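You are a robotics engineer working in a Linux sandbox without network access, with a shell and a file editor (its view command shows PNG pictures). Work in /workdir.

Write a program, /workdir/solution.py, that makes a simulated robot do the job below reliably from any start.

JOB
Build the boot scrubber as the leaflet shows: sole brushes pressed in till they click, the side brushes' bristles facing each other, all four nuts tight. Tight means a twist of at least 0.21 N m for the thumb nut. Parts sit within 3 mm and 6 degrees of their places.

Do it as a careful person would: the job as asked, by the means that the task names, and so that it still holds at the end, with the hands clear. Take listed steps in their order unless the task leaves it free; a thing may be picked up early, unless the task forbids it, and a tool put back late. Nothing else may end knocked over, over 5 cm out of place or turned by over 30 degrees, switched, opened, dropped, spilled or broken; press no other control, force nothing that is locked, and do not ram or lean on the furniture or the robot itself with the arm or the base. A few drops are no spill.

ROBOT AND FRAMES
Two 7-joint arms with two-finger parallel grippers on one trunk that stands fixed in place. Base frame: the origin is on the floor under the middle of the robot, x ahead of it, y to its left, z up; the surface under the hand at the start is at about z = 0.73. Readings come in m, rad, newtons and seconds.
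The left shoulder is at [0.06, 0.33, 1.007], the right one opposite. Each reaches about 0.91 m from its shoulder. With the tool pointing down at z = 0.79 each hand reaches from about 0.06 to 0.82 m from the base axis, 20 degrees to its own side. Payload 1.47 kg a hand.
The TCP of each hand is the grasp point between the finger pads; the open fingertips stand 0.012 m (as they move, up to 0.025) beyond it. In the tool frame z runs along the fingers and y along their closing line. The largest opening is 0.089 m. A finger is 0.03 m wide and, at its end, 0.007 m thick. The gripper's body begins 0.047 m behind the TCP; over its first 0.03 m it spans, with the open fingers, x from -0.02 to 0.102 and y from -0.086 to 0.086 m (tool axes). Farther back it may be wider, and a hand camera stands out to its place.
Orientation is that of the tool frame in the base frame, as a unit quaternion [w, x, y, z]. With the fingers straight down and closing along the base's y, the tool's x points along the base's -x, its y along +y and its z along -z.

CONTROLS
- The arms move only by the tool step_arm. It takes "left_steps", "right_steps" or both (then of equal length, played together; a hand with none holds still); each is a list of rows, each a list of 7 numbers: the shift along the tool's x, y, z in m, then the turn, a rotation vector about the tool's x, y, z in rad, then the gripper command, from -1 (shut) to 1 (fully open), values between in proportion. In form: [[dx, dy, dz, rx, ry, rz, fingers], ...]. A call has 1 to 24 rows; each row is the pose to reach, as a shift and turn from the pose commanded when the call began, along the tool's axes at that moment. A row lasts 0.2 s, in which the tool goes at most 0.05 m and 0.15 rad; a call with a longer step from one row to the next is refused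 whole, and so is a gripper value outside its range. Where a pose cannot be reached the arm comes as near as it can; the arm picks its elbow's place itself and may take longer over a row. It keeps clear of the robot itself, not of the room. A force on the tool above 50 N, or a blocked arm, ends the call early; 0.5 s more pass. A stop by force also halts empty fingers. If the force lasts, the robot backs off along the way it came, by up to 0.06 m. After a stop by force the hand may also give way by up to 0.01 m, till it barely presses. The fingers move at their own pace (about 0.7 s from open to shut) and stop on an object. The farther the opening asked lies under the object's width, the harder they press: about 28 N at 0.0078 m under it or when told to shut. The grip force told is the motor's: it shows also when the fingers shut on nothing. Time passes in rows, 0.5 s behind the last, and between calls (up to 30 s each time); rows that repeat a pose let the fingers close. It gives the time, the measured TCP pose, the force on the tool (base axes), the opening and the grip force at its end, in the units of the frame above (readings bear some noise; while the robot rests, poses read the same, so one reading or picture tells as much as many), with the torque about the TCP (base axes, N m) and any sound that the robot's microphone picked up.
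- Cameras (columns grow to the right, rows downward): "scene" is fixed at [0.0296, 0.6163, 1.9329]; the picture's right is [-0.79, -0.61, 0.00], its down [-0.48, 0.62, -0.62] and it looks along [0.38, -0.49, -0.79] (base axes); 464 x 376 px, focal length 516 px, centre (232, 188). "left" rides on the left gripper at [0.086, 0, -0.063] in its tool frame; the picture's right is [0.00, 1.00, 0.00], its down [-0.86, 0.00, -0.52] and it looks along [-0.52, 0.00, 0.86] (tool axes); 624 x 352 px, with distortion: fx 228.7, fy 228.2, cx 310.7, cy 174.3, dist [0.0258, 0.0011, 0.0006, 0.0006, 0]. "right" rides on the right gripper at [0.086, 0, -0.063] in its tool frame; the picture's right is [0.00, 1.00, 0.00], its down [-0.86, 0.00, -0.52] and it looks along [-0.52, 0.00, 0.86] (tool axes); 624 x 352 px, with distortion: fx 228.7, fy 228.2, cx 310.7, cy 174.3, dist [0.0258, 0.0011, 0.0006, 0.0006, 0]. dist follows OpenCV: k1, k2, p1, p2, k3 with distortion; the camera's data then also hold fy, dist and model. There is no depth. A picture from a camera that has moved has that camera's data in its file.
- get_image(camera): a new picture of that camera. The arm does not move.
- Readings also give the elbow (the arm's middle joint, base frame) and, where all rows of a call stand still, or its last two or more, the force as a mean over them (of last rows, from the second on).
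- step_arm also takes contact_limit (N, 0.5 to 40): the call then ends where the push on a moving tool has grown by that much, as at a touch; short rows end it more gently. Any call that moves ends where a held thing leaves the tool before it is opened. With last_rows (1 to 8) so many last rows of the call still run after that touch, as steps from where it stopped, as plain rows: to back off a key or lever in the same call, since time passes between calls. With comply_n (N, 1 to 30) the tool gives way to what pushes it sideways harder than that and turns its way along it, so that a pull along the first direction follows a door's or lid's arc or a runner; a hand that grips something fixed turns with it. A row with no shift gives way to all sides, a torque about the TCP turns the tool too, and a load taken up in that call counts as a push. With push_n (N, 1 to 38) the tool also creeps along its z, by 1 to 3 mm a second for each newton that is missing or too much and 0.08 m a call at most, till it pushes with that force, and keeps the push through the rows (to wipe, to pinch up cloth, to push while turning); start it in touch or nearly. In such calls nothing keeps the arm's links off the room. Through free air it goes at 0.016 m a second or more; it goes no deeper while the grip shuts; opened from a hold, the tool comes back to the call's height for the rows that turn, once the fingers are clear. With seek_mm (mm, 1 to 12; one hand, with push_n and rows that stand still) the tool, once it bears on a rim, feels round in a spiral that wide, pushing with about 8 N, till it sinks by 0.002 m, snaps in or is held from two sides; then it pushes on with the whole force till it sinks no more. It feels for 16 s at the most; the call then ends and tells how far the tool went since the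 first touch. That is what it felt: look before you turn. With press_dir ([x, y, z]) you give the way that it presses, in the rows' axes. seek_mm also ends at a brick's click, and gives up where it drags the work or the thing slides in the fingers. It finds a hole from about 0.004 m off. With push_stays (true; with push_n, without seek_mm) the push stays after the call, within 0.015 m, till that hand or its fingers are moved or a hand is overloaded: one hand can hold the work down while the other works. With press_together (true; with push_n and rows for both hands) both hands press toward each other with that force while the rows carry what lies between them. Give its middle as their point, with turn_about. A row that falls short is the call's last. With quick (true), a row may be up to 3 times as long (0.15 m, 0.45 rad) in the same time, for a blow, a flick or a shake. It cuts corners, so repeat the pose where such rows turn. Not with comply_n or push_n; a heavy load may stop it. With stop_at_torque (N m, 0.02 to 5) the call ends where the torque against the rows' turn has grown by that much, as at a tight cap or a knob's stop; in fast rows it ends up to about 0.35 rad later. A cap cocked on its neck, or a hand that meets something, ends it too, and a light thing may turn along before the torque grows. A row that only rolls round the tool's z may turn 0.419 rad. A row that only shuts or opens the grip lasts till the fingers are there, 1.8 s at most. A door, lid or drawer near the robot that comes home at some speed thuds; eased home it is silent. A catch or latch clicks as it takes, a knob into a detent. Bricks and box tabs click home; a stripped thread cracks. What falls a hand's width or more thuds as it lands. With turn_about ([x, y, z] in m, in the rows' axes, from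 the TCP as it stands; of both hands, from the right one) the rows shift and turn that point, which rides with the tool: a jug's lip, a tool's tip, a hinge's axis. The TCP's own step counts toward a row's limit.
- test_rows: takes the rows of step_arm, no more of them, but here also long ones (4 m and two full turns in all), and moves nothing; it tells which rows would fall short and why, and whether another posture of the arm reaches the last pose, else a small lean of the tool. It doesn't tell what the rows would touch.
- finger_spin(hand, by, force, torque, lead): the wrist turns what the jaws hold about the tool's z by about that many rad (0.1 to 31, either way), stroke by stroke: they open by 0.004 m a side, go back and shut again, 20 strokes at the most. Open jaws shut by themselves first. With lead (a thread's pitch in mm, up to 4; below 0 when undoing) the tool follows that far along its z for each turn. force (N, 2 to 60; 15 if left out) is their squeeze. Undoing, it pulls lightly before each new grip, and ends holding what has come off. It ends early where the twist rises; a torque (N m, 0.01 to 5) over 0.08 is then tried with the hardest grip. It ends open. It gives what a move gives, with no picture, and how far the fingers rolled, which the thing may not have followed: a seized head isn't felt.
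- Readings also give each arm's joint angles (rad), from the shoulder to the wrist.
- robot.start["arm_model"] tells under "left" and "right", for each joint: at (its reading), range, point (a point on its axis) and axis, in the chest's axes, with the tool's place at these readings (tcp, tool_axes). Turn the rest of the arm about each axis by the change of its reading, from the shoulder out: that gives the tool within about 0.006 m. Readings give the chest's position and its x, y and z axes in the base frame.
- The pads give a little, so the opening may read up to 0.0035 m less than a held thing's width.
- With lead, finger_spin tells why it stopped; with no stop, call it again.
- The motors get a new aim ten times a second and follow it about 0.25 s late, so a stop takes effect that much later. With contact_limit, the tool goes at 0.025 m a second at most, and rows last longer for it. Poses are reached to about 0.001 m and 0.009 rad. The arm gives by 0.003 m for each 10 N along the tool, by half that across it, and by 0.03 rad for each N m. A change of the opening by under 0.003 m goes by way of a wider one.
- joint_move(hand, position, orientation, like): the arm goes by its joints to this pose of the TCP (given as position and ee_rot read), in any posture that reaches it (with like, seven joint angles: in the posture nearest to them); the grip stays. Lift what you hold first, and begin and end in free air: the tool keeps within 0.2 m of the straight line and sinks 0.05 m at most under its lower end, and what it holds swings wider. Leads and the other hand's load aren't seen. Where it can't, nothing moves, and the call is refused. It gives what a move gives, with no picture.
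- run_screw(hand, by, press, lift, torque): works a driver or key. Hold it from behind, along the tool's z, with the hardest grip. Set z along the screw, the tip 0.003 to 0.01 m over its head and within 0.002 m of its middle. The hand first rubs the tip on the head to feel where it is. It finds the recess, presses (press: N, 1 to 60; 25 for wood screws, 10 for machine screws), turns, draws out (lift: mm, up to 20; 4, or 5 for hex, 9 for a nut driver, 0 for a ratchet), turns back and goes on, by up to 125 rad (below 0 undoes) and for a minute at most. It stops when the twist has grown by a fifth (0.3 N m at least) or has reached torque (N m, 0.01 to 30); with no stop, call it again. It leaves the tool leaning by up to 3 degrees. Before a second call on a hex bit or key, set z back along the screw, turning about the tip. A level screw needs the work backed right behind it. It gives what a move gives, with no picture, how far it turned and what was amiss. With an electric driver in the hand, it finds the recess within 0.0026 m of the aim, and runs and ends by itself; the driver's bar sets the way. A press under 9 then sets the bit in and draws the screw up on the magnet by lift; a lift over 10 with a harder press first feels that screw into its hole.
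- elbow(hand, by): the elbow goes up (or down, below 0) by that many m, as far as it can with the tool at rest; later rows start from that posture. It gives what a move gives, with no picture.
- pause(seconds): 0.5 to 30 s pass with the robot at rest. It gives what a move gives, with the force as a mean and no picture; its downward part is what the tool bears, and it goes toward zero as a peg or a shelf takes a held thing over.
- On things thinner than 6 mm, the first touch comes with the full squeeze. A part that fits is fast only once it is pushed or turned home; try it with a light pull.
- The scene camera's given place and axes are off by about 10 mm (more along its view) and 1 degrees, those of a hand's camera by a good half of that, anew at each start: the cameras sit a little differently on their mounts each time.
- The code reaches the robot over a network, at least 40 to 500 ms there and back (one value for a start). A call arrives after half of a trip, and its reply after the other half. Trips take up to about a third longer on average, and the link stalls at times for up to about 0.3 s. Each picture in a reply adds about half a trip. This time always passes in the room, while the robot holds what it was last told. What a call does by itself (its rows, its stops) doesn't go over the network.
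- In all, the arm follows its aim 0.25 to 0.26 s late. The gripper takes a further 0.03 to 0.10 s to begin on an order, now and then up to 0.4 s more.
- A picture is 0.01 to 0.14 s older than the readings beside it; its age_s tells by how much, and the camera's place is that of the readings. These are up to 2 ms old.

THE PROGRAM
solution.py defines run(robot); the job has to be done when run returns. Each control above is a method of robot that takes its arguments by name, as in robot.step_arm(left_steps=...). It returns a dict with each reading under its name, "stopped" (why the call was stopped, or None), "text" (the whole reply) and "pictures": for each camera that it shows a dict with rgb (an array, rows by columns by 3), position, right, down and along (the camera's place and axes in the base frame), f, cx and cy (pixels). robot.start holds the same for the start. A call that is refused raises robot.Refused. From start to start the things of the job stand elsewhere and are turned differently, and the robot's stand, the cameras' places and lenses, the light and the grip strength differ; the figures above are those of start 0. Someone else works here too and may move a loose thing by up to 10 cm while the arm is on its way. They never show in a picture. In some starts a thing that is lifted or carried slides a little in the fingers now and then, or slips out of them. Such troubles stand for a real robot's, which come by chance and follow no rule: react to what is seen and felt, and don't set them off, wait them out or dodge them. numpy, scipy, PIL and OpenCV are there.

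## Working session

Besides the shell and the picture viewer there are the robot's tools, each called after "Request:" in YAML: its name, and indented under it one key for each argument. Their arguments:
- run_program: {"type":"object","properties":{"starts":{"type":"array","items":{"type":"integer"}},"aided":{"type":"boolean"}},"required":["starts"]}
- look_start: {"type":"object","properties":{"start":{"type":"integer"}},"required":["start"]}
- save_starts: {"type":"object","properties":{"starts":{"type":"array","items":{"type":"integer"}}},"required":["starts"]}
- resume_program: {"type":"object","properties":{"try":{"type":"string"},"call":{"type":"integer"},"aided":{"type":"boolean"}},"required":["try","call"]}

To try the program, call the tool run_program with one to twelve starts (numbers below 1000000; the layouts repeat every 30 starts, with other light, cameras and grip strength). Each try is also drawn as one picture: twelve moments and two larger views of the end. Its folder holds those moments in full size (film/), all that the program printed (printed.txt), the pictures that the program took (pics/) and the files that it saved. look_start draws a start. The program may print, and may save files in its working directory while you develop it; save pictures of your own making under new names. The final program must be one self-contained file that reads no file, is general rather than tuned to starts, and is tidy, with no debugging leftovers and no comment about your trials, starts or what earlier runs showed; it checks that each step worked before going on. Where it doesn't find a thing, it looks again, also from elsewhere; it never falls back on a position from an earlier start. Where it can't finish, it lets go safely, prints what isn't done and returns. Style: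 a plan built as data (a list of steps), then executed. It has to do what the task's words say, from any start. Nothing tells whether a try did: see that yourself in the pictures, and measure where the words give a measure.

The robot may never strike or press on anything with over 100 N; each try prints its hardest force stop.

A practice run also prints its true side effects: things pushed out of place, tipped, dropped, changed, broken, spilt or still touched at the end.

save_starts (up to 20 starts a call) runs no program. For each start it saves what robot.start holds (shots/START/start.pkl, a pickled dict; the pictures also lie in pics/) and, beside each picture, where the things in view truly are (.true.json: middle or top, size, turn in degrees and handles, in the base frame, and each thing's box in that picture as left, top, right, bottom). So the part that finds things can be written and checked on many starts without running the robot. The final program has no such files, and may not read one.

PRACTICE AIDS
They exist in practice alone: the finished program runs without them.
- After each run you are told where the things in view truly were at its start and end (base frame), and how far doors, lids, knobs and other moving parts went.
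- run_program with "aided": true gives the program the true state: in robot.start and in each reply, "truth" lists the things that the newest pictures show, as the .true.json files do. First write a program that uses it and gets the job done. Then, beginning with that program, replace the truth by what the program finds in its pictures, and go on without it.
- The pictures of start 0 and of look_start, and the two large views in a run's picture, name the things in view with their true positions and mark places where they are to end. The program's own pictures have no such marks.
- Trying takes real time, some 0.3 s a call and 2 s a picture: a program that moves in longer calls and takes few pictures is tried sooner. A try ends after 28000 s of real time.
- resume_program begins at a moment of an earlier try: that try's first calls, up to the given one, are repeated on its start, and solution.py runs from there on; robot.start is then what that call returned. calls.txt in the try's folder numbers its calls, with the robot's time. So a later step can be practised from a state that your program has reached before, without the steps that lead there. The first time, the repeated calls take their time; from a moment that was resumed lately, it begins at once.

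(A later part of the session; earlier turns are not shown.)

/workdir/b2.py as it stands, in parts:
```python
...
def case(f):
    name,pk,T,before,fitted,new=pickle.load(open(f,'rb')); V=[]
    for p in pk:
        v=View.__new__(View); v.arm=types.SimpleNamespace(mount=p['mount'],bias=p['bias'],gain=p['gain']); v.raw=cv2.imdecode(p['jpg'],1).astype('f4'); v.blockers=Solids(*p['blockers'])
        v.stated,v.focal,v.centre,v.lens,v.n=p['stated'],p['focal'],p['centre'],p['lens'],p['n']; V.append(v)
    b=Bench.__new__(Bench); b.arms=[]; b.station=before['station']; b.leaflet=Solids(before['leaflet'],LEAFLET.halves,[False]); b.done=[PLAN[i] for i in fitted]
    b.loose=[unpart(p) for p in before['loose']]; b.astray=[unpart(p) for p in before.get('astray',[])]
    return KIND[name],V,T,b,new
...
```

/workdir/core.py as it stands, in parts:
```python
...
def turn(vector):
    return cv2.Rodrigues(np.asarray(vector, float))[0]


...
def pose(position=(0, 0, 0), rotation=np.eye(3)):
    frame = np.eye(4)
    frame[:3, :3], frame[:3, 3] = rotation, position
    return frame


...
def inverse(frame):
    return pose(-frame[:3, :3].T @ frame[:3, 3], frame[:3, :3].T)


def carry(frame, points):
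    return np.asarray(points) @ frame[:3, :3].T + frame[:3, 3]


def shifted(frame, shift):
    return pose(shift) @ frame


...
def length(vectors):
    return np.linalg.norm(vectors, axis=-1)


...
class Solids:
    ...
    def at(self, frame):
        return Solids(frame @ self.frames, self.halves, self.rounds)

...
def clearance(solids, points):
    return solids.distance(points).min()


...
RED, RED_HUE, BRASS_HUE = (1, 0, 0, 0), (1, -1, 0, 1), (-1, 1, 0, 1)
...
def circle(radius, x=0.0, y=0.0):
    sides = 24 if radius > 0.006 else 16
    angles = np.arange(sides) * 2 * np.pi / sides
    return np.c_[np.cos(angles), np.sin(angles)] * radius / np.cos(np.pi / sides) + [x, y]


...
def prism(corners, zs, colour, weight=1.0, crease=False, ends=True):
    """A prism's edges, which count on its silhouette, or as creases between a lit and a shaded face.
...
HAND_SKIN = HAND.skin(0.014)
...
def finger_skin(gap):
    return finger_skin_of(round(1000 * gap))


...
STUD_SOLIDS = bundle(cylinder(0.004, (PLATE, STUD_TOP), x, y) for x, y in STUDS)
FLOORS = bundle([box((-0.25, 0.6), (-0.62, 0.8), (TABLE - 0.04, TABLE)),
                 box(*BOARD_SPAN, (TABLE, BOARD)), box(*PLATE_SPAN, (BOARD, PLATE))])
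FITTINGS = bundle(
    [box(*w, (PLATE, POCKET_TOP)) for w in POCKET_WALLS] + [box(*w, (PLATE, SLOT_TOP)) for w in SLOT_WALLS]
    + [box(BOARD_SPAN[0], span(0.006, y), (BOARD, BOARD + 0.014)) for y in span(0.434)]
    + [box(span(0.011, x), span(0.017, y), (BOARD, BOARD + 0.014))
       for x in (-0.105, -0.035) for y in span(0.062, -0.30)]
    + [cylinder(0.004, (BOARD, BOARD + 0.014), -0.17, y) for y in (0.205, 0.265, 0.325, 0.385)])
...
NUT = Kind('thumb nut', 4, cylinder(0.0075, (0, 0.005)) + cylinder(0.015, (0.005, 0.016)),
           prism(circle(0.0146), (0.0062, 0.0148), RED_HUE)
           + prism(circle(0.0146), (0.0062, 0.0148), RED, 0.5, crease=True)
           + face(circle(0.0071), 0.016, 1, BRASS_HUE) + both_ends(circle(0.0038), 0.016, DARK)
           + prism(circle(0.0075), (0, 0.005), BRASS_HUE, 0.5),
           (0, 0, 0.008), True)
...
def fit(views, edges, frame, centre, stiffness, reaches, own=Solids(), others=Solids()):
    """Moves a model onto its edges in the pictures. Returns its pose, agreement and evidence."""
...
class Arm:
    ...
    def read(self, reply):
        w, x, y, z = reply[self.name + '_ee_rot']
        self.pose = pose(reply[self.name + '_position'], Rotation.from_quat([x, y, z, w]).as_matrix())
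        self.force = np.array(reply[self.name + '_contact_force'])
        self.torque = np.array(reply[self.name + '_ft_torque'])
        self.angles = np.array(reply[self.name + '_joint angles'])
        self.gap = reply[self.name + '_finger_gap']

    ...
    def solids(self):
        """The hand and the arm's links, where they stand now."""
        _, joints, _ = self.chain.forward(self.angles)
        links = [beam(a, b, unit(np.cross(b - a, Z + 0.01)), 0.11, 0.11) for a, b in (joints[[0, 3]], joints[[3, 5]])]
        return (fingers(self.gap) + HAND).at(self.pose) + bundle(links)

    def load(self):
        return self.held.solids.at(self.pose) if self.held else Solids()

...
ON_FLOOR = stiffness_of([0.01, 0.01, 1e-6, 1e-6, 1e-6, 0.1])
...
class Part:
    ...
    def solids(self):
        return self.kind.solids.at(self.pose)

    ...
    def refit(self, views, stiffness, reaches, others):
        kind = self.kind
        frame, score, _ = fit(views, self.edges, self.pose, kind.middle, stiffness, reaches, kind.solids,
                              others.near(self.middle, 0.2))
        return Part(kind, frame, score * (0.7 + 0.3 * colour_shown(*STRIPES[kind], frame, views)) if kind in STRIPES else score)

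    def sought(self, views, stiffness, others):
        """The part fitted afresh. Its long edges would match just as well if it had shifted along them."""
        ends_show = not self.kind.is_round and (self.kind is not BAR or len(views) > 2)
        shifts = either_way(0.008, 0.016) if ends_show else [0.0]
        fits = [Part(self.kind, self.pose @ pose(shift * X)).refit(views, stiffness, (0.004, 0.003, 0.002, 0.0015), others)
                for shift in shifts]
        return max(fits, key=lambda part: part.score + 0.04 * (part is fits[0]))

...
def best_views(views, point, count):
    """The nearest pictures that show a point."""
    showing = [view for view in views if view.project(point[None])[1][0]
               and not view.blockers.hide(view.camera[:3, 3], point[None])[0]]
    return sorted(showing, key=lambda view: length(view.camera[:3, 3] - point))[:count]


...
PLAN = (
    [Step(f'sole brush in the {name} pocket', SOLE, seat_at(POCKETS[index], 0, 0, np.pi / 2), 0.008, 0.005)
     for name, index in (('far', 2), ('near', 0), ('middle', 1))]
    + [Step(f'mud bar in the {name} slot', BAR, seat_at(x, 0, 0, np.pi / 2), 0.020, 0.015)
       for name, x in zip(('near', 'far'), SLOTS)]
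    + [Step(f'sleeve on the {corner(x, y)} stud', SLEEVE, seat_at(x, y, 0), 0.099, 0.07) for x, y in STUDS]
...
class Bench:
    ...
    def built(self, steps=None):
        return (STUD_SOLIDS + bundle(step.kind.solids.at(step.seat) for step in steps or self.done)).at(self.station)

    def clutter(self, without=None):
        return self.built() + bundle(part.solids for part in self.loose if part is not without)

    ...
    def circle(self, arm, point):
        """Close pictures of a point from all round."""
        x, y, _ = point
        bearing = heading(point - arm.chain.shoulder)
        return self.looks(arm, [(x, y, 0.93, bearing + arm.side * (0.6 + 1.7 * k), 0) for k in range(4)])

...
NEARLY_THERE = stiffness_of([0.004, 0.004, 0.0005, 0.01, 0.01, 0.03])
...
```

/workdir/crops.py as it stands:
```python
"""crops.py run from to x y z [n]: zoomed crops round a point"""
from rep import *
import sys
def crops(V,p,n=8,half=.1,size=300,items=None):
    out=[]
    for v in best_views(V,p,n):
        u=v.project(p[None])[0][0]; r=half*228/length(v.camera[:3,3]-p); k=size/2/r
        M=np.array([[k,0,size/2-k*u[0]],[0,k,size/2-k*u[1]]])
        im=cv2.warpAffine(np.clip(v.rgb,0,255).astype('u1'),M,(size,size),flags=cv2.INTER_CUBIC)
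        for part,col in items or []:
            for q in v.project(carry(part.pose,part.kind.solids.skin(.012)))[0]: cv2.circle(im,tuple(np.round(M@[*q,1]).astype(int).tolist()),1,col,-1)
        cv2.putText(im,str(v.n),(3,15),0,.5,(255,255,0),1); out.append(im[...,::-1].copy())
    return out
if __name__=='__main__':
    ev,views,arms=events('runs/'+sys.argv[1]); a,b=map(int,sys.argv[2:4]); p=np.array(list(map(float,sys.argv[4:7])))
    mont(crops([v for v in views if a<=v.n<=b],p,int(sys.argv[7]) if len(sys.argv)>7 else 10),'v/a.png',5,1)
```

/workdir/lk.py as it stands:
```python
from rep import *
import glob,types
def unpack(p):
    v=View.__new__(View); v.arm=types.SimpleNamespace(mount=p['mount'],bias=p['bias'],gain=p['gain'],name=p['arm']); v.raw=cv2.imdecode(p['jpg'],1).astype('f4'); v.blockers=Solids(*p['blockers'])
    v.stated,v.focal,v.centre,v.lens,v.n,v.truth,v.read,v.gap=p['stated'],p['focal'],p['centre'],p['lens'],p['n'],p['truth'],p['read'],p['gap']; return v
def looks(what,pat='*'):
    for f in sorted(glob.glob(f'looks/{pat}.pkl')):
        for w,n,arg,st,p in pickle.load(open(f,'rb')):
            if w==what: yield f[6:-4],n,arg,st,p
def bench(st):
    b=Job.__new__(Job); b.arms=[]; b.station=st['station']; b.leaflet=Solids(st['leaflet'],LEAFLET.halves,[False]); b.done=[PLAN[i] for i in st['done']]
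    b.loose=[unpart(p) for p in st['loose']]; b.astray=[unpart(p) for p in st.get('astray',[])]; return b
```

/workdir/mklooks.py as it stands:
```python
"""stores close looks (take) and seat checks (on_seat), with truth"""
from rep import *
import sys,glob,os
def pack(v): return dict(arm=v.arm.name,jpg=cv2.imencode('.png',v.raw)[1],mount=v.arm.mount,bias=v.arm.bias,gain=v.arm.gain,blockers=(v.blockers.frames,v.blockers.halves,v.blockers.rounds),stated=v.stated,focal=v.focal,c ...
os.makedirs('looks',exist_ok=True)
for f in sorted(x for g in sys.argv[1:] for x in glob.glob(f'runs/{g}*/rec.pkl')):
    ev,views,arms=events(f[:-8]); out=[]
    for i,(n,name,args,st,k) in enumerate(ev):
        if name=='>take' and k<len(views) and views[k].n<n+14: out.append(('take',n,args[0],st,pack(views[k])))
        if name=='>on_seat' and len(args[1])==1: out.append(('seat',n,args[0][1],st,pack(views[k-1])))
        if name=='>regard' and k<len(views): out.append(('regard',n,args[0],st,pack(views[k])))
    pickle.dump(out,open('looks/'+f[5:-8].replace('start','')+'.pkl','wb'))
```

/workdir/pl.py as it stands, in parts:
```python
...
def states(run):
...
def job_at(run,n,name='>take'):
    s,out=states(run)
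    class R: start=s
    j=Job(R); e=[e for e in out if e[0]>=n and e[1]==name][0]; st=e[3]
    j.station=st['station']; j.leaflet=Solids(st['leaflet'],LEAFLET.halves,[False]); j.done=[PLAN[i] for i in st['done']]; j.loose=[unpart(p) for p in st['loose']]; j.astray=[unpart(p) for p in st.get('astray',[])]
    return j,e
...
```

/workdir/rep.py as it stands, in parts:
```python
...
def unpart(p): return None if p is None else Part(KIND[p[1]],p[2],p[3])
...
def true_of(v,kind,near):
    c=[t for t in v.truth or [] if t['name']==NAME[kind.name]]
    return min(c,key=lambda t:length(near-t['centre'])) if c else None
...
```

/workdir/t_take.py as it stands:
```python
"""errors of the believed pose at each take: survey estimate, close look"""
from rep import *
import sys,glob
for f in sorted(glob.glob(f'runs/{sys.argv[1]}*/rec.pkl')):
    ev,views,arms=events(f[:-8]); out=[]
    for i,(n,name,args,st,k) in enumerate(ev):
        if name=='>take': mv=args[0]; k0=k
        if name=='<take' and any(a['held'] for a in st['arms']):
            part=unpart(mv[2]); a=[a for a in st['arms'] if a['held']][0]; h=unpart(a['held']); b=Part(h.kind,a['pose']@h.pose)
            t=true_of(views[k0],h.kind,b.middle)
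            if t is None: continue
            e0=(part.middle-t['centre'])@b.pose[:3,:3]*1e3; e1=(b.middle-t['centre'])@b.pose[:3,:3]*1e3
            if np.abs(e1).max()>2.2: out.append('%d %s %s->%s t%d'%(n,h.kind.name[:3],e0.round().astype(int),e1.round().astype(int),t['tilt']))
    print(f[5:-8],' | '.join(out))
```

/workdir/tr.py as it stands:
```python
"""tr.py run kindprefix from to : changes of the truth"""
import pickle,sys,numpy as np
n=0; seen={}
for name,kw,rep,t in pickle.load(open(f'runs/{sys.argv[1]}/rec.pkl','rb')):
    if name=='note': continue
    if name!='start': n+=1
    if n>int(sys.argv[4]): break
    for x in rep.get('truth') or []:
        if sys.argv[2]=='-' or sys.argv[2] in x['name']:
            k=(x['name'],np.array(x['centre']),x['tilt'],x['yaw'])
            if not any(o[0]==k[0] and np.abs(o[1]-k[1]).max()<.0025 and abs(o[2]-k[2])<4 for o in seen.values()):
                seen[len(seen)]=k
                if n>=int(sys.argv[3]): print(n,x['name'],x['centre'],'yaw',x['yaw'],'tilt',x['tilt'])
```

View /workdir/v/a.png

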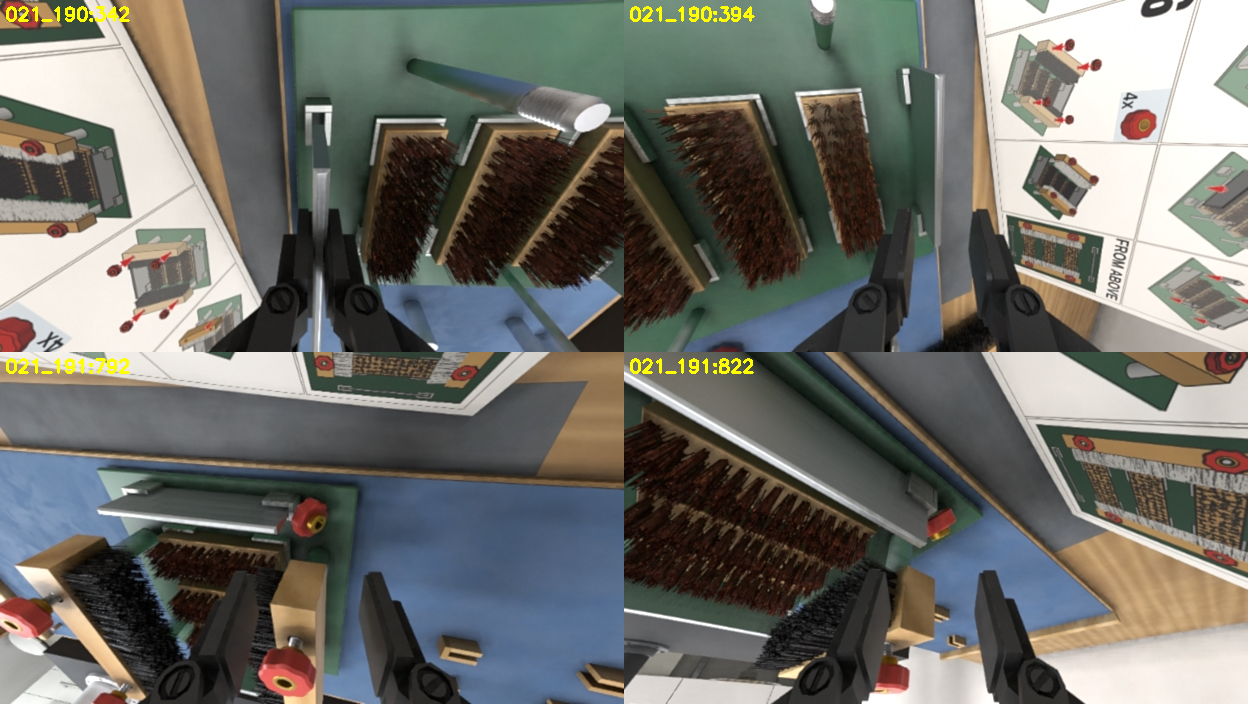

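View /workdir/v/b.png

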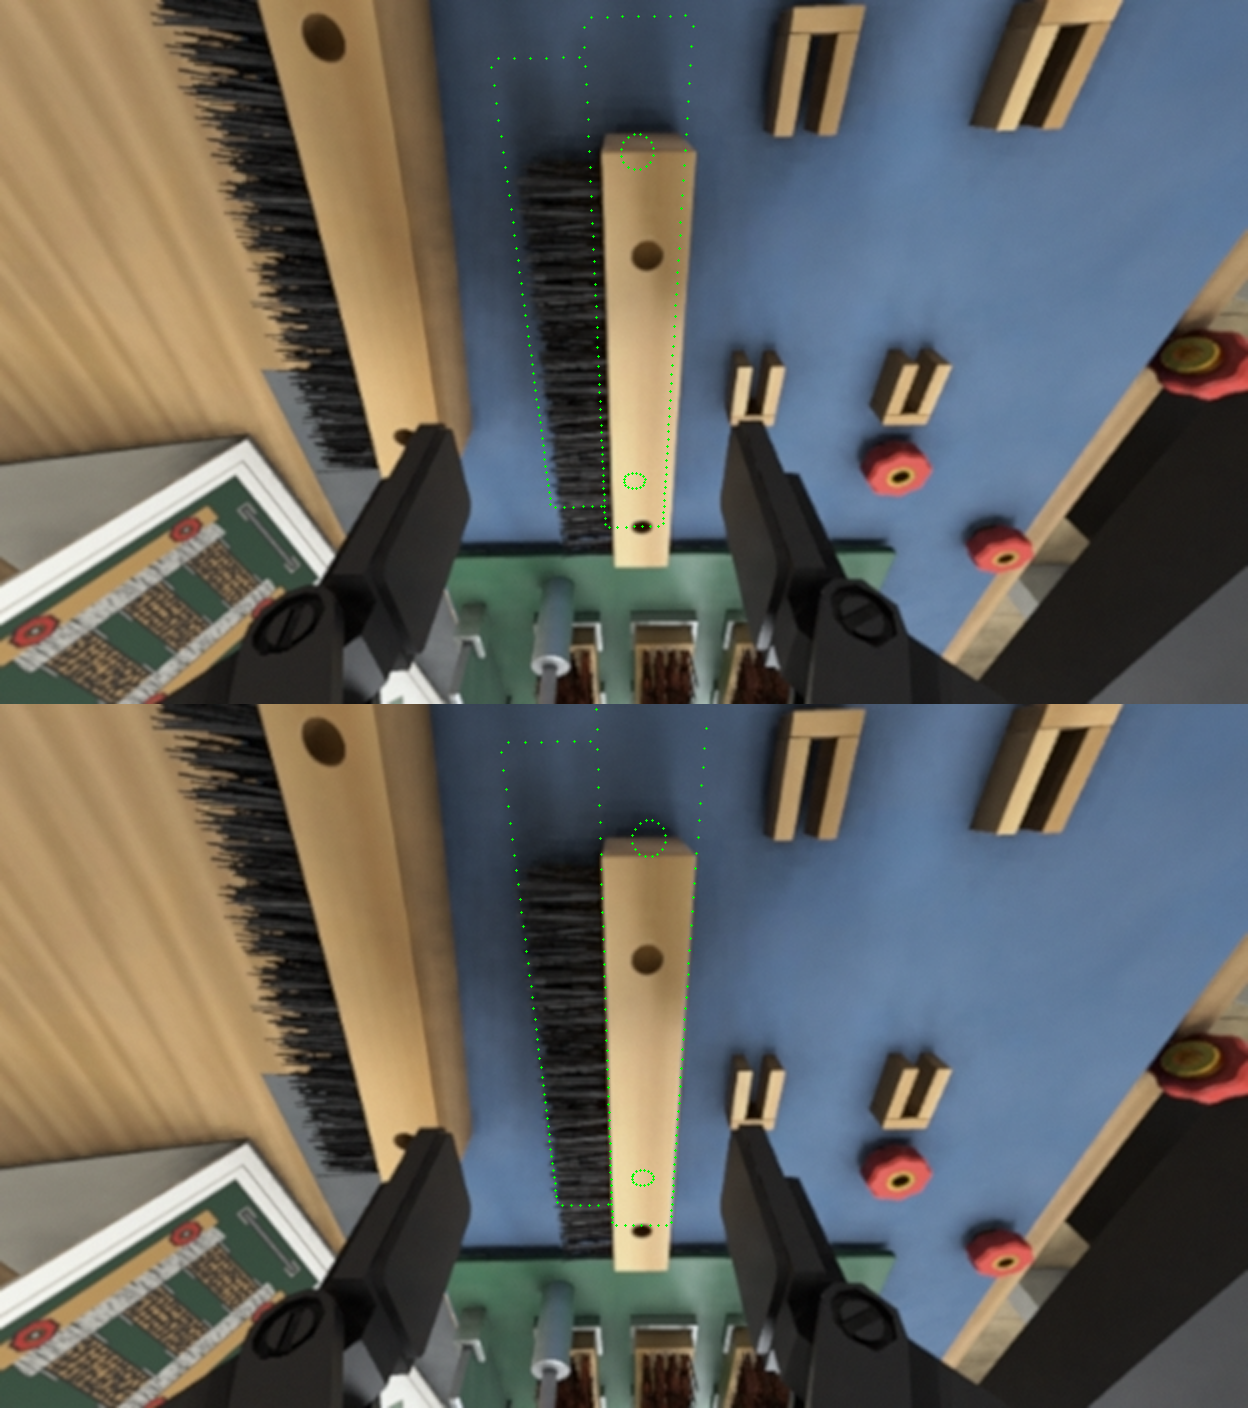

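```bash
cd /workdir; export OMP_NUM_THREADS=1 OPENBLAS_NUM_THREADS=1; cat > t_met.py <<'E'
"""what was nearest when the fingers met something"""
from pl import *
import glob
for f in sorted(glob.glob(f'runs/{sys.argv[1]}*/rec.pkl')):
    run=f[5:-8].replace('start',''); s,out=states(run)
    for n,name,args,st in out:
        if name=='>take': mv=args[0]
        if name=='!take' and 'met' in args:
            j,e=job_at(run,n,'!take'); a=st['arms'][mv[1]=='right']; tool=mv[3]@mv[4]
            log=pickle.load(open(f,'rb')); calls=[x for x in log if x[0]!='note']; arm=j.arms[mv[1]=='right']
            k=n-1
            while not calls[k][2].get('stopped'): k-=1
            arm.read(calls[k][2]); T=arm.pose
            things={'floor':FLOORS.at(j.station),'fit':FITTINGS.at(j.station),'studs':STUD_SOLIDS.at(j.station),'leaf':j.leaflet}
            things.update({f'b{PLAN.index(s)}':s.kind.solids.at(j.station@shifted(s.seat,s.proud*Z)) for s in j.done}); things.update({f'l{i}{p.kind.name[:3]}':p.solids for i,p in enumerate(j.loose)})
            r=sorted((round(1e3*clearance(o,carry(T,pts)),1),nm,w) for nm,o in things.items() for w,pts in (('hand',HAND_SKIN),('fing',finger_skin(arm.gap))))[:4]
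            print(run,n,mv[2][1],'left',((inverse(T)@tool)[:3,3]*1e3).round(1),'z',T[:3,2].round(2),'F',arm.force,[(float(a),b,c) for a,b,c in r])
E
python t_met.py 021; python t_take.py 021 | cut -c1-700; cat mkcases.py b2.py cases.py bench.py
```

```text
021_188 291 mud bar left [-0.1 -3.7  4.2] z [-0.    0.01 -1.  ] F [-0.4  0.4 -0.7] [(0.3, 'b1', 'fing'), (8.7, 'l1mud', 'fing'), (21.0, 'studs', 'hand'), (22.3, 'fit', 'fing')]
021_191 795 thumb nut left [-2.2 -0.5 23.1] z [ 0.01  0.2  -0.98] F [-0.4 -1.7  1.4] [(-0.0, 'b4', 'fing'), (6.0, 'b10', 'fing'), (8.0, 'b13', 'hand'), (21.7, 'b13', 'fing')]
021_191 852 thumb nut left [ 1.8 -0.1  4.5] z [-0.22 -0.21 -0.95] F [0.9 0.5 0.5] [(-1.0, 'b4', 'fing'), (-0.3, 'b10', 'fing'), (0.6, 'fit', 'fing'), (4.1, 'b10', 'hand')]
021_191 910 thumb nut left [-1.6 -0.7 31.6] z [ 0.  0. -1.] F [-0.1 -0.8  0.7] [(0.3, 'b4', 'fing'), (9.3, 'b10', 'fing'), (11.1, 'b13', 'hand'), (22.4, 'b0', 'fing')]
021_191 939 thumb nut left [-0.7  0.2 23.5] z [ 0.    0.2  -0.98] F [ 0.  -0.3  0.9] [(0.2, 'b4', 'fing'), (6.8, 'b10', 'fing'), (7.3, 'b13', 'hand'), (21.2, 'b13', 'fing')]
021_191 970 thumb nut left [ 2.3  1.7 32.3] z [ 0.01 -0.   -1.  ] F [-0.2  0.3  0.7] [(0.4, 'b4', 'fing'), (1.1, 'b10', 'fing'), (11.3, 'b13', 'hand'), (20.3, 'b13', 'fing')]
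021_start180 125 sol [ 3 -2 -3]->[ 0 -2 -2] t8
021_start183 146 sol [ 0 -2  1]->[ 1 -3  0] t73
021_start184 231 mud [0 1 0]->[0 2 0] t56 | 299 sle [-1  0  0]->[ 0 -2  1] t0
021_start186 
021_start188 114 sol [ 1  0 -3]->[ 0  0 -3] t0 | 329 mud [ 0 -2  1]->[ 2 -2  1] t90 | 488 mud [-1  3  0]->[ 0 -1  2] t110
021_start190 320 mud [-2  1  0]->[-2  2  0] t90
021_start191 
021_start196 
021_start202 
021_start203 179 sol [ 0  0 -3]->[ 0  1 -3] t0
021_start204 
021_start207 
"""stores surveys in which a part was dropped, one file a case"""
from bench import *
import os
os.makedirs('cases',exist_ok=True)
for run in sys.argv[1:]:
    seen=[]
    for n,V,T,before,st,fitted in surveys(run):
        if not seen: seen=[(NAME[p[1]],unpart(p).middle) for p in before['loose']]; first=True
        for kind in KINDS:
            new=[t for t in T if t['name']==NAME[kind.name] and not any(a==t['name'] and length(c-t['centre'])<.008 for a,c in seen)
                 and not any(s.kind is kind and length((carry(st['station']@s.seat,kind.middle)-t['centre'])[:2])<.005 for s in PLAN)]
            if new:
                seen+=[(t['name'],np.array(t['centre'])) for t in new]
                pk=[dict(arm=v.arm.name,jpg=cv2.imencode('.png',v.raw)[1],mount=v.arm.mount,bias=v.arm.bias,gain=v.arm.gain,blockers=(v.blockers.frames,v.blockers.halves,v.blockers.rounds),stated=v.stated,focal=v.focal,centre=v.centre,lens=v.lens,n=v.n) for v in V]
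                pickle.dump((kind.name,pk,T,before,[PLAN.index(s) for s in fitted],new),open(f'cases/{run[:4]}{run[9:]}_{n}_{kind.name[:3]}.pkl','wb'))
"""b2.py glob...: re-runs the search on stored cases"""
from bench import *
import types,glob
def case(f):
    name,pk,T,before,fitted,new=pickle.load(open(f,'rb')); V=[]
    for p in pk:
        v=View.__new__(View); v.arm=types.SimpleNamespace(mount=p['mount'],bias=p['bias'],gain=p['gain']); v.raw=cv2.imdecode(p['jpg'],1).astype('f4'); v.blockers=Solids(*p['blockers'])
        v.stated,v.focal,v.centre,v.lens,v.n=p['stated'],p['focal'],p['centre'],p['lens'],p['n']; V.append(v)
    b=Bench.__new__(Bench); b.arms=[]; b.station=before['station']; b.leaflet=Solids(before['leaflet'],LEAFLET.halves,[False]); b.done=[PLAN[i] for i in fitted]
    b.loose=[unpart(p) for p in before['loose']]; b.astray=[unpart(p) for p in before.get('astray',[])]
    return KIND[name],V,T,b,new
def errors(kind,T,b):
    T=[t for t in T if t['name']==NAME[kind.name]]
    for t in T:
        if kind is SIDE and t['tilt']>90: t['tilt']=180-t['tilt']
    P=[p for p in b.loose if p.kind is kind]
    P=[Part(kind,p.pose@pose(.04*Z,turn(np.pi*Y)),p.score) if kind is SIDE and p.tilt>np.pi/2 else p for p in P]
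    return compare(T,P,b.station,b.done)
if __name__=='__main__':
  import core
  for f in sorted(x for g in sys.argv[1:] for x in glob.glob(f'cases/{g}.pkl')):
    kind,V,T,b,new=case(f); t0=time.time(); core.KINDS=(kind,); b.find_loose(V,b.done); o=errors(kind,T,b); ok=[]
    for t in new:
        p=min([p for p in b.loose if p.kind is kind],key=lambda p:length(p.middle-t['centre']),default=None)
        if p: ok.append('t%.0f/%.0f e%.1f s%.2f'%(t['tilt'],np.degrees(p.tilt),1e3*length(p.middle-t['centre']),p.score))
    print(f[6:-4],'%.0fs'%(time.time()-t0),' | '.join(o) or 'ok '+' '.join(ok),flush=True)
from bench import *
from crops import crops
ims=[]
for a in sys.argv[2:]:
    run,n,x,y,z=a.split(':')
    for m,V,T,before,st,fitted in surveys(run.replace('_','_start')):
        if m==int(n):
            p=st['station'][:3,3]+np.array([x,y,z],float)/1e3
            c=crops(V,p,int(sys.argv[1]),half=.13,size=250); ims+=c+[0*c[0]]*(int(sys.argv[1])-len(c)); break
mont(ims,'v/a.png',6,1)
"""bench.py runs...: compares each survey's loose list with the truth"""
from rep import *
import sys
def surveys(run):
    ev,views,arms=events('runs/'+run); k0=None
    for i,(n,name,args,st,k) in enumerate(ev):
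        if name=='>survey': k0=k
        if name=='>find_loose': before=st; fitted=[PLAN[x[1]] for x in args[1]] if len(args)>1 else [PLAN[i] for i in st['done']]
        if name=='<find_loose' and k0 is not None:
            for a,s in zip(arms,st['arms']): a.mount,a.bias,a.gain=s['mount'],s['bias'],s['gain']
            V=views[k0:k]; T=[]
            for v in V[::-1]:
                for t in v.truth or []:
                    if t['name'] in NAME.values() and not any(o['name']==t['name'] and length(np.array(o['centre'])-t['centre'])<.004 for o in T): T.append(t)
            yield n,V,T,before,st,fitted
def compare(T,loose,S,fitted):
    out=[]; used=set()
    for t in T:
        kind=[k for k in KINDS if NAME[k.name]==t['name']][0]; c=np.array(t['centre'])
        if any(s.kind is kind and length((carry(S@s.seat,kind.middle)-c)[:2])<.005 and abs((carry(S@s.seat,kind.middle)-c)[2])<.012 for s in fitted): continue
        P=[p for p in loose if p.kind is kind]; p=min(P,key=lambda p:length(p.middle-c)) if P else None
        d=length(p.middle-c) if p else 1
        if d<.03: used.add(id(p))
        dt=abs(np.degrees(p.tilt)-t['tilt']) if p else 0
        if kind is SLEEVE: dt=min(dt,abs(180-np.degrees(p.tilt)-t['tilt'])) if p else 0
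        if kind is BAR and p and p.is_toppled: dt=min(dt,abs(180-np.degrees(p.tilt)-t['tilt']))
        if d>.0045 or dt>7: out.append('%s %s y%.0f t%.0f: %s'%(kind.name[:4],np.round((c-S[:3,3])*1e3).astype(int),t['yaw'],t['tilt'],'MISS' if d>.03 else 'off %.0f t%.0f s%.2f'%(d*1e3,np.degrees(p.tilt),p.score)))
    out+=['GHOST %s %s s%.2f'%(p.kind.name[:4],np.round((p.middle-S[:3,3])*1e3).astype(int),p.score) for p in loose if id(p) not in used]
    return out
if __name__=='__main__':
  for run in sys.argv[1:]:
    last=None
    for n,V,T,before,st,fitted in surveys(run):
        o=compare(T,[unpart(p) for p in st['loose']],st['station'],fitted)
        print(run[4:],n,' | '.join(o) if o!=last or not o else '"'); last=o
```

```bash
cd /workdir; export OMP_NUM_THREADS=1 OPENBLAS_NUM_THREADS=1; R=$(ls runs | grep ^021); (python mkcases.py $R > /dev/null 2>&1; python mklooks.py 021) & sleep 3; python bench.py $R | awk 'NF>2' | cut -c1-200; wait
```

```text
start184 515 thum [102  11 760] y-1 t180: MISS | GHOST thum [-204 -458  755] s0.49
start184 545 thum [102  11 760] y-1 t180: MISS
start184 639 thum [102  14 760] y0 t180: MISS
start184 669 thum [102  12 760] y0 t180: MISS
start184 708 "
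start184 738 "
start184 785 "
start184 815 "
start184 868 thum [103  11 760] y-1 t180: off 0 t0 s0.66
start184 917 thum [-176  120  750] y149 t180: off 0 t0 s0.71
start184 957 thum [-177   62  750] y137 t180: off 0 t0 s0.75
start186 696 thum [ 118 -102  760] y24 t180: MISS
start188 283 mud  [-111  -19  775] y-77 t90: off 3 t81 s0.69
start188 403 mud  [-120   -3  786] y-90 t171: off 1 t9 s0.70
start188 530 mud  [ 70 240 766] y90 t180: off 1 t0 s0.75
start190 390 mud  [119   4 786] y-90 t9: off 10 t26 s0.64
start190 422 mud  [118   3 786] y-90 t9: off 8 t25 s0.56
start190 653 thum [ -74 -155  750] y89 t2: MISS
start191 193 mud  [ -60 -294  753] y-90 t68: off 2 t61 s0.77
```

```bash
cd /workdir; export OMP_NUM_THREADS=1 OPENBLAS_NUM_THREADS=1; cat > endt.py <<'E'
"""last known truth: parts that are tilted"""
import pickle,glob,sys,numpy as np
for f in sorted(x for g in sys.argv[1:] for x in glob.glob(f'runs/{g}*/rec.pkl')):
    log=pickle.load(open(f,'rb')); T=[]; ho=sum(e[0]=='note' and e[1][0]=='<hand_over' and [a for a in e[1][2]['arms'] if a['held']][0]['held'][1]=='mud bar' for e in log)
    C={'mud bar':2,'thumb nut':4,'sole brush':3,'side brush':2}
    for name,kw,rep,t in log[::-1]:
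        for x in (rep.get('truth') or []) if name!='note' else []:
            same=[o for o in T if o['name']==x['name']]
            if len(same)<C.get(x['name'],0) and all(np.linalg.norm(np.subtract(o['centre'],x['centre']))>.03 for o in same): T.append(x)
    print(f[5:-8],'bar relays',ho,[(x['name'],x['centre'],x['tilt']) for x in T if x['tilt']>3])
E
python endt.py 019 021; python tr.py 021_start188 'mud bar' 205 560 | awk 'NR%1==0' | cut -c1-70 | paste - - | cut -c1-150; python crops.py 021_start184 880 925 .289 .065 .75 10
```

```text
019_start100 bar relays 0 [('mud bar', [0.4, -0.243, 0.752], 71), ('side brush', [0.638, -0.27, 0.759], 6)]
019_start104 bar relays 0 [('side brush', [0.488, -0.138, 0.838], 47)]
019_start107 bar relays 0 [('mud bar', [0.396, -0.006, 0.785], 8), ('thumb nut', [0.38, -0.087, 0.846], 4)]
019_start112 bar relays 0 [('mud bar', [0.453, -0.123, 0.753], 69), ('side brush', [0.677, -0.247, 0.76], 8)]
019_start114 bar relays 1 [('mud bar', [0.635, 0.001, 0.786], 9), ('thumb nut', [0.546, 0.001, 0.776], 157)]
019_start123 bar relays 0 []
019_start125 bar relays 0 []
019_start139 bar relays 0 []
019_start146 bar relays 1 []
019_start150 bar relays 0 [('mud bar', [0.47, -0.027, 0.771], 43), ('side brush', [0.748, -0.34, 0.755], 13)]
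019_start158 bar relays 0 [('mud bar', [0.415, -0.401, 0.745], 90), ('mud bar', [0.445, -0.144, 0.787], 9), ('thumb nut', [0.435, -0.005, 0.756], 90)]
019_start71 bar relays 0 [('mud bar', [0.492, -0.321, 0.754], 90), ('thumb nut', [0.487, -0.377, 0.751], 8)]
021_start180 bar relays 0 []
021_start183 bar relays 0 [('side brush', [0.734, -0.297, 0.759], 7), ('thumb nut', [0.339, 0.087, 0.74], 25), ('mud bar', [0.668, 0.034, 0.771], 68)]
021_start184 bar relays 0 [('thumb nut', [0.4, -0.147, 0.845], 179)]
021_start186 bar relays 1 [('mud bar', [0.585, -0.104, 0.776], 180)]
021_start188 bar relays 1 [('mud bar', [0.444, -0.154, 0.776], 180), ('mud bar', [0.685, -0.154, 0.776], 180)]
021_start190 bar relays 1 [('mud bar', [0.585, 0.048, 0.786], 9)]
021_start191 bar relays 0 [('thumb nut', [0.578, -0.143, 0.768], 125)]
021_start196 bar relays 0 [('side brush', [0.566, -0.034, 0.817], 179)]
021_start202 bar relays 1 []
021_start203 bar relays 0 []
021_start204 bar relays 0 []
021_start207 bar relays 0 []
206 mud bar [0.46, -0.455, 0.798] yaw -90.0 tilt 1	207 mud bar [0.477, -0.291, 0.811] yaw -90.0 tilt 0
208 mud bar [0.451, -0.174, 0.813] yaw -90.0 tilt 0	209 mud bar [0.444, -0.175, 0.813] yaw -90.0 tilt 14
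210 mud bar [0.454, -0.174, 0.775] yaw -77.0 tilt 90	250 mud bar [0.53, -0.454, 0.797] yaw -90.0 tilt 0
251 mud bar [0.504, -0.447, 0.753] yaw -88.0 tilt 110	330 mud bar [0.453, -0.174, 0.809] yaw -78.0 tilt 90
331 mud bar [0.44, -0.122, 0.813] yaw -78.0 tilt 90	332 mud bar [0.424, -0.08, 0.814] yaw -103.0 tilt 101
333 mud bar [0.434, -0.006, 0.862] yaw -168.0 tilt 129	334 mud bar [0.446, 0.013, 0.927] yaw 178.0 tilt 135
344 mud bar [0.447, 0.013, 0.824] yaw -180.0 tilt 135	345 mud bar [0.406, 0.043, 0.825] yaw 99.0 tilt 149
346 mud bar [0.424, 0.017, 0.827] yaw 18.0 tilt 162	347 mud bar [0.432, -0.028, 0.812] yaw -63.0 tilt 176
348 mud bar [0.433, -0.064, 0.812] yaw -90.0 tilt 180	349 mud bar [0.438, -0.099, 0.812] yaw -90.0 tilt 180
350 mud bar [0.442, -0.134, 0.812] yaw -90.0 tilt 180	351 mud bar [0.446, -0.157, 0.812] yaw -90.0 tilt 180
353 mud bar [0.446, -0.157, 0.807] yaw -90.0 tilt 180	356 mud bar [0.445, -0.158, 0.803] yaw -90.0 tilt 179
357 mud bar [0.446, -0.159, 0.796] yaw -90.0 tilt 179	358 mud bar [0.445, -0.157, 0.789] yaw -90.0 tilt 174
361 mud bar [0.445, -0.158, 0.786] yaw -90.0 tilt 172	411 mud bar [0.444, -0.158, 0.824] yaw -90.0 tilt 171
412 mud bar [0.453, -0.156, 0.84] yaw -156.0 tilt 175	413 mud bar [0.451, -0.154, 0.836] yaw 116.0 tilt 179
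419 mud bar [0.445, -0.154, 0.804] yaw 90.0 tilt 180	420 mud bar [0.445, -0.154, 0.786] yaw 90.0 tilt 180
421 mud bar [0.445, -0.154, 0.776] yaw 90.0 tilt 180	488 mud bar [0.503, -0.447, 0.757] yaw -87.0 tilt 124
489 mud bar [0.503, -0.447, 0.781] yaw -87.0 tilt 177	490 mud bar [0.642, -0.354, 0.769] yaw 4.0 tilt 179
491 mud bar [0.684, -0.22, 0.801] yaw 90.0 tilt 180	492 mud bar [0.66, -0.064, 0.868] yaw 90.0 tilt 180
493 mud bar [0.634, 0.085, 0.769] yaw 90.0 tilt 180	495 mud bar [0.635, 0.085, 0.766] yaw 90.0 tilt 180
537 mud bar [0.635, 0.085, 0.783] yaw 90.0 tilt 180	538 mud bar [0.671, -0.089, 0.813] yaw 90.0 tilt 179
539 mud bar [0.685, -0.154, 0.813] yaw 90.0 tilt 179	540 mud bar [0.685, -0.155, 0.808] yaw 90.0 tilt 179
543 mud bar [0.685, -0.154, 0.803] yaw 90.0 tilt 179	544 mud bar [0.685, -0.154, 0.785] yaw 90.0 tilt 179
545 mud bar [0.685, -0.154, 0.776] yaw 90.0 tilt 180	
```

View /workdir/v/a.png

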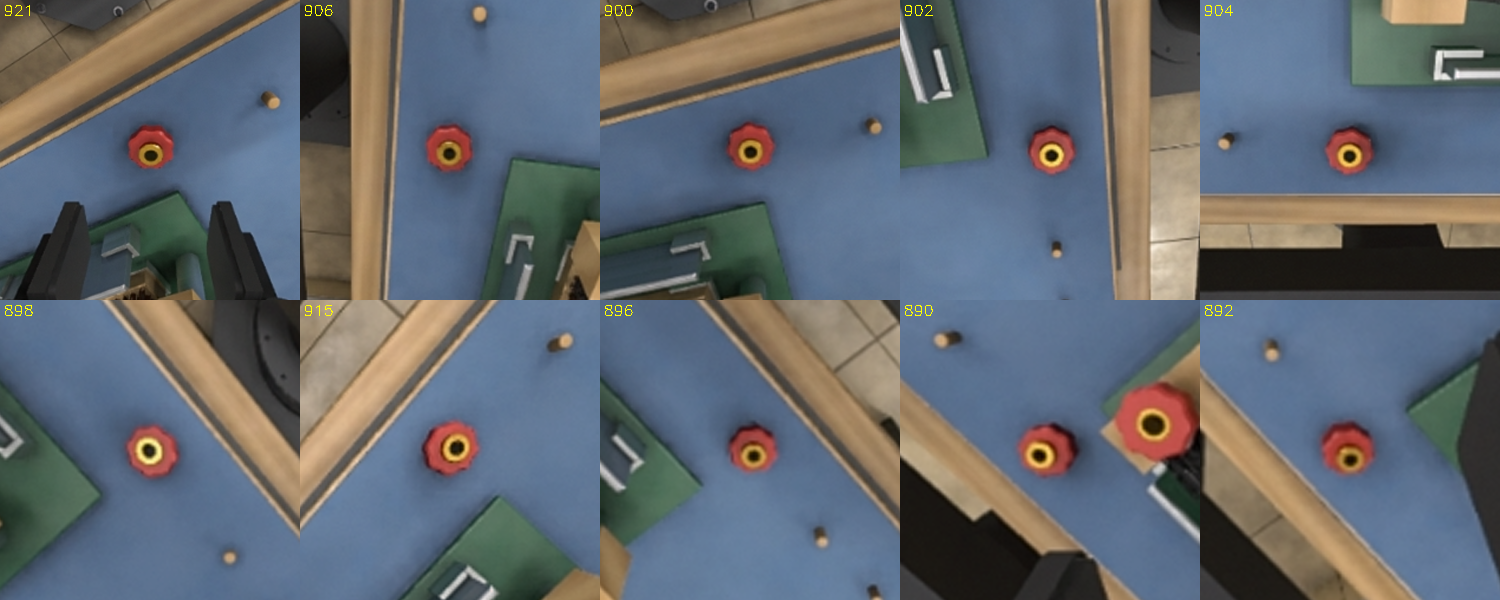

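```bash
cd /workdir; export OMP_NUM_THREADS=1 OPENBLAS_NUM_THREADS=1; ls cases | grep thu | tr '\n' ' '; cat > t_flip.py <<'E'
from b2 import *
KNOB=np.array(prism(circle(0.0146), (0.0062, 0.0148), RED_HUE)+prism(circle(0.0146), (0.0062, 0.0148), RED, 0.5, crease=True))
for f in sorted(glob.glob('cases/*thu.pkl')):
    kind,V,T,b,new=case(f); o=b.built()
    for t in new:
        if 10<t['tilt']<170: continue
        c=np.array(t['centre']); vs=best_views(V,c,6); r=[]
        for R in (np.eye(3),turn(np.pi*Y)):
            p=Part(NUT,pose(c,R)@pose(-NUT.middle)).refit(vs,ON_FLOOR,(.003,.002,.0015),o)
            r+=[p.score,*fit(vs,KNOB,p.pose,NUT.middle,ON_FLOOR,(),NUT.solids,o)[1:]]
        print(f[6:-4],t['tilt'],np.round(r,2))
E
python t_flip.py; cat > t_flip2.py <<'E'
from lk import *
R=[]
for run,n,mv,st,p in looks('take','0[12][19]*'):
    part=unpart(mv[2]); k=part.kind
    if k is not NUT or .2<part.tilt<2.9: continue
    b=bench(st); v=unpack(p); t=true_of(v,k,part.middle)
    if t is None or length(part.middle-t['centre'])>.01: continue
    own=min((q for q in b.loose if q.kind is k),key=lambda q:length(q.middle-part.middle)); o=b.clutter(without=own)
    s=[Part(k,f).sought([v],NEARLY_THERE,o).score for f in (mv[3],mv[3]@pose(2*k.middle,turn(np.pi*Y)))]
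    R.append((round(s[0]-s[1],2),run,n,t['tilt'],round(np.degrees(part.tilt)),np.round(s,2)))
for r in sorted(R,key=lambda r:r[0])[:12]: print(*r)
print(len(R),[r for r in R if r[4]>90])
E
python t_flip2.py
```

```text
013_16_408_thu.pkl 013_16_519_thu.pkl 013_23_540_thu.pkl 013_23_603_thu.pkl 013_34_437_thu.pkl 013_40_339_thu.pkl 013_40_458_thu.pkl 013_52_428_thu.pkl 013_57_528_thu.pkl 013_59_707_thu.pkl 013_59_772_thu.pkl 013_6_617_thu.pkl 013_6_685_thu.pkl 019_100_303_thu.pkl 019_100_422_thu.pkl 019_100_508_thu.pkl 019_107_564_thu.pkl 019_107_634_thu.pkl 019_112_235_thu.pkl 019_112_328_thu.pkl 019_112_372_thu.pkl 019_114_372_thu.pkl 019_114_732_thu.pkl 019_114_798_thu.pkl 019_123_519_thu.pkl 019_123_611_thu.pkl 019_125_489_thu.pkl 019_125_644_thu.pkl 019_139_488_thu.pkl 019_146_647_thu.pkl 019_146_691_thu.pkl 019_150_248_thu.pkl 019_150_295_thu.pkl 019_150_531_thu.pkl 019_150_575_thu.pkl 019_150_619_thu.pkl 019_150_662_thu.pkl 019_150_706_thu.pkl 019_150_749_thu.pkl 019_150_792_thu.pkl 019_158_223_thu.pkl 019_158_270_thu.pkl 019_158_310_thu.pkl 019_158_359_thu.pkl 019_158_543_thu.pkl 019_71_1020_thu.pkl 019_71_490_thu.pkl 019_71_601_thu.pkl 021_180_652_thu.pkl 021_184_515_thu.pkl 021_184_639_thu.pkl 021_184_785_thu.pkl 021_184_957_thu.pkl 021_186_696_thu.pkl 021_186_799_thu.pkl 021_186_985_thu.pkl 021_188_1100_thu.pkl 021_188_1207_thu.pkl 021_190_718_thu.pkl 021_190_812_thu.pkl 021_190_881_thu.pkl 021_191_727_thu.pkl 021_196_587_thu.pkl 021_196_656_thu.pkl 021_202_620_thu.pkl 021_202_732_thu.pkl 021_203_645_thu.pkl 021_203_714_thu.pkl 021_203_757_thu.pkl 021_203_904_thu.pkl 021_204_510_thu.pkl 021_207_674_thu.pkl 021_207_742_thu.pkl 021_207_925_thu.pkl 013_16_408_thu 0 [  0.9    0.86 171.8    0.5    0.3  172.8 ]
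013_16_519_thu 0 [  0.88   0.84 154.43   0.5    0.31 154.08]
013_23_540_thu 0 [ 0.85  0.73 74.36  0.65  0.47 74.28]
013_23_603_thu 0 [  0.85   0.84 189.85   0.46   0.27 187.81]
013_34_437_thu 0 [  0.91   0.86 182.79   0.56   0.37 182.27]
013_40_339_thu 0 [  0.88   0.84 147.87   0.52   0.31 150.56]
013_40_458_thu 0 [  0.88   0.81 134.07   0.51   0.28 135.13]
013_52_428_thu 0 [  0.86   0.81 177.16   0.53   0.35 176.63]
013_57_528_thu 0 [  0.9    0.84 181.33   0.55   0.36 180.83]
013_59_707_thu 0 [  0.89   0.85 184.34   0.53   0.35 183.84]
013_59_772_thu 0 [  0.84   0.74 111.89   0.58   0.39 109.78]
013_6_617_thu 0 [  0.84   0.84 181.96   0.48   0.27 176.76]
013_6_685_thu 0 [  0.91   0.87 185.04   0.54   0.34 184.06]
019_100_303_thu 0 [  0.85   0.8  175.49   0.56   0.4  174.55]
019_100_422_thu 0 [  0.85   0.79 169.31   0.58   0.44 168.42]
019_100_508_thu 0 [  0.85   0.8  165.38   0.6    0.48 165.02]
019_107_564_thu 0 [  0.86   0.76 172.53   0.56   0.36 172.09]
019_107_634_thu 0 [  0.88   0.82 176.44   0.55   0.37 175.56]
019_112_235_thu 0 [  0.85   0.83 166.27   0.55   0.44 167.3 ]
019_112_328_thu 0 [  0.85   0.82 178.23   0.53   0.4  177.26]
019_112_372_thu 0 [  0.83   0.8  167.15   0.57   0.46 166.75]
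019_114_372_thu 0 [  0.85   0.84 173.27   0.58   0.5  171.88]
019_114_798_thu 0 [  0.85   0.83 178.41   0.51   0.36 176.98]
019_123_519_thu 0 [  0.87   0.82 175.26   0.56   0.44 174.83]
019_123_611_thu 0 [  0.87   0.83 164.41   0.56   0.43 165.43]
019_125_489_thu 0 [  0.86   0.82 173.46   0.58   0.48 173.05]
019_125_644_thu 0 [  0.81   0.83 173.26   0.5    0.39 175.86]
019_139_488_thu 0 [  0.88   0.81 172.16   0.58   0.41 171.24]
019_146_647_thu 0 [  0.89   0.86 121.97   0.52   0.32 121.25]
019_146_691_thu 0 [  0.84   0.82 175.9    0.54   0.44 175.4 ]
019_150_248_thu 0 [  0.84   0.75 167.53   0.59   0.42 167.16]
019_150_295_thu 0 [  0.88   0.8  173.45   0.56   0.39 172.48]
019_150_531_thu 0 [  0.86   0.79 173.73   0.57   0.4  172.8 ]
019_150_575_thu 0 [  0.87   0.79 175.05   0.56   0.39 174.57]
019_150_619_thu 0 [  0.87   0.8  173.75   0.59   0.46 173.34]
019_150_662_thu 0 [  0.88   0.81 177.54   0.56   0.38 177.06]
019_150_706_thu 0 [  0.87   0.78 177.51   0.55   0.36 177.02]
019_150_749_thu 0 [  0.88   0.82 177.35   0.57   0.43 176.88]
019_150_792_thu 0 [  0.86   0.78 168.53   0.6    0.45 168.13]
019_158_223_thu 0 [  0.89   0.81 167.91   0.6    0.42 167.02]
019_158_310_thu 0 [  0.9    0.86 119.59   0.54   0.32 121.28]
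019_158_359_thu 0 [  0.91   0.86 173.09   0.61   0.45 172.71]
019_158_543_thu 0 [  0.86   0.78 168.08   0.59   0.42 167.68]
019_71_1020_thu 0 [  0.87   0.81 174.46   0.55   0.38 174.11]
019_71_490_thu 0 [  0.87   0.79 169.29   0.57   0.39 168.36]
021_180_652_thu 0 [  0.86   0.82 169.51   0.58   0.43 168.09]
021_184_515_thu 180 [  0.75   0.64 149.68   0.83   0.79 141.49]
021_184_785_thu 0 [  0.84   0.82 173.21   0.56   0.46 172.8 ]
021_184_957_thu 180 [  0.75   0.64 167.27   0.86   0.84 165.86]
021_186_696_thu 180 [  0.62   0.47 141.34   0.82   0.76 138.57]
021_186_799_thu 0 [  0.88   0.84 174.45   0.57   0.45 173.47]
021_186_985_thu 0 [  0.86   0.84 172.39   0.56   0.44 170.94]
021_188_1100_thu 0 [  0.85   0.73 166.04   0.59   0.41 165.63]
021_188_1207_thu 0 [  0.85   0.75 175.7    0.53   0.33 175.21]
021_190_718_thu 180 [  0.67   0.55 178.73   0.85   0.84 178.19]
021_190_812_thu 0 [  0.89   0.83 169.5    0.59   0.44 168.58]
021_190_881_thu 0 [  0.88   0.84 163.74   0.6    0.47 162.29]
021_196_587_thu 0 [  0.85   0.85 171.58   0.55   0.45 170.64]
021_196_656_thu 2 [  0.62   0.5  187.16   0.45   0.38 186.57]
021_202_620_thu 0 [  0.86   0.79 175.35   0.55   0.39 174.86]
021_202_732_thu 0 [  0.89   0.84 175.98   0.56   0.42 175.55]
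021_203_645_thu 0 [  0.88   0.82 167.69   0.61   0.46 166.83]
021_203_757_thu 0 [  0.89   0.84 174.55   0.57   0.41 174.13]
021_203_904_thu 0 [  0.87   0.87 161.72   0.55   0.45 163.04]
021_204_510_thu 0 [  0.85   0.83 171.52   0.54   0.4  171.06]
021_207_674_thu 0 [  0.84   0.84 173.75   0.53   0.41 172.89]
021_207_925_thu 0 [  0.81   0.79 172.46   0.52   0.39 171.49]
-0.26 021_184 917 180 0 [0.49 0.75]
-0.26 021_184 957 180 0 [0.5  0.76]
-0.19 021_184 868 180 0 [0.53 0.72]
0.09 021_196 656 2 3 [0.56 0.47]
0.14 021_207 698 0 0 [0.57 0.43]
0.19 021_186 823 0 0 [0.63 0.43]
0.2 019_146 738 0 0 [0.56 0.36]
0.21 021_184 568 0 0 [0.61 0.4 ]
0.21 021_186 750 0 0 [0.67 0.46]
0.21 021_186 892 180 180 [0.57 0.37]
0.21 021_207 627 0 0 [0.66 0.44]
0.23 019_112 372 0 0 [0.66 0.43]
134 [(0.21, '021_186', 892, 180, 180, array([0.57, 0.37])), (0.28, '021_190', 833, 180, 180, array([0.62, 0.35]))]
```

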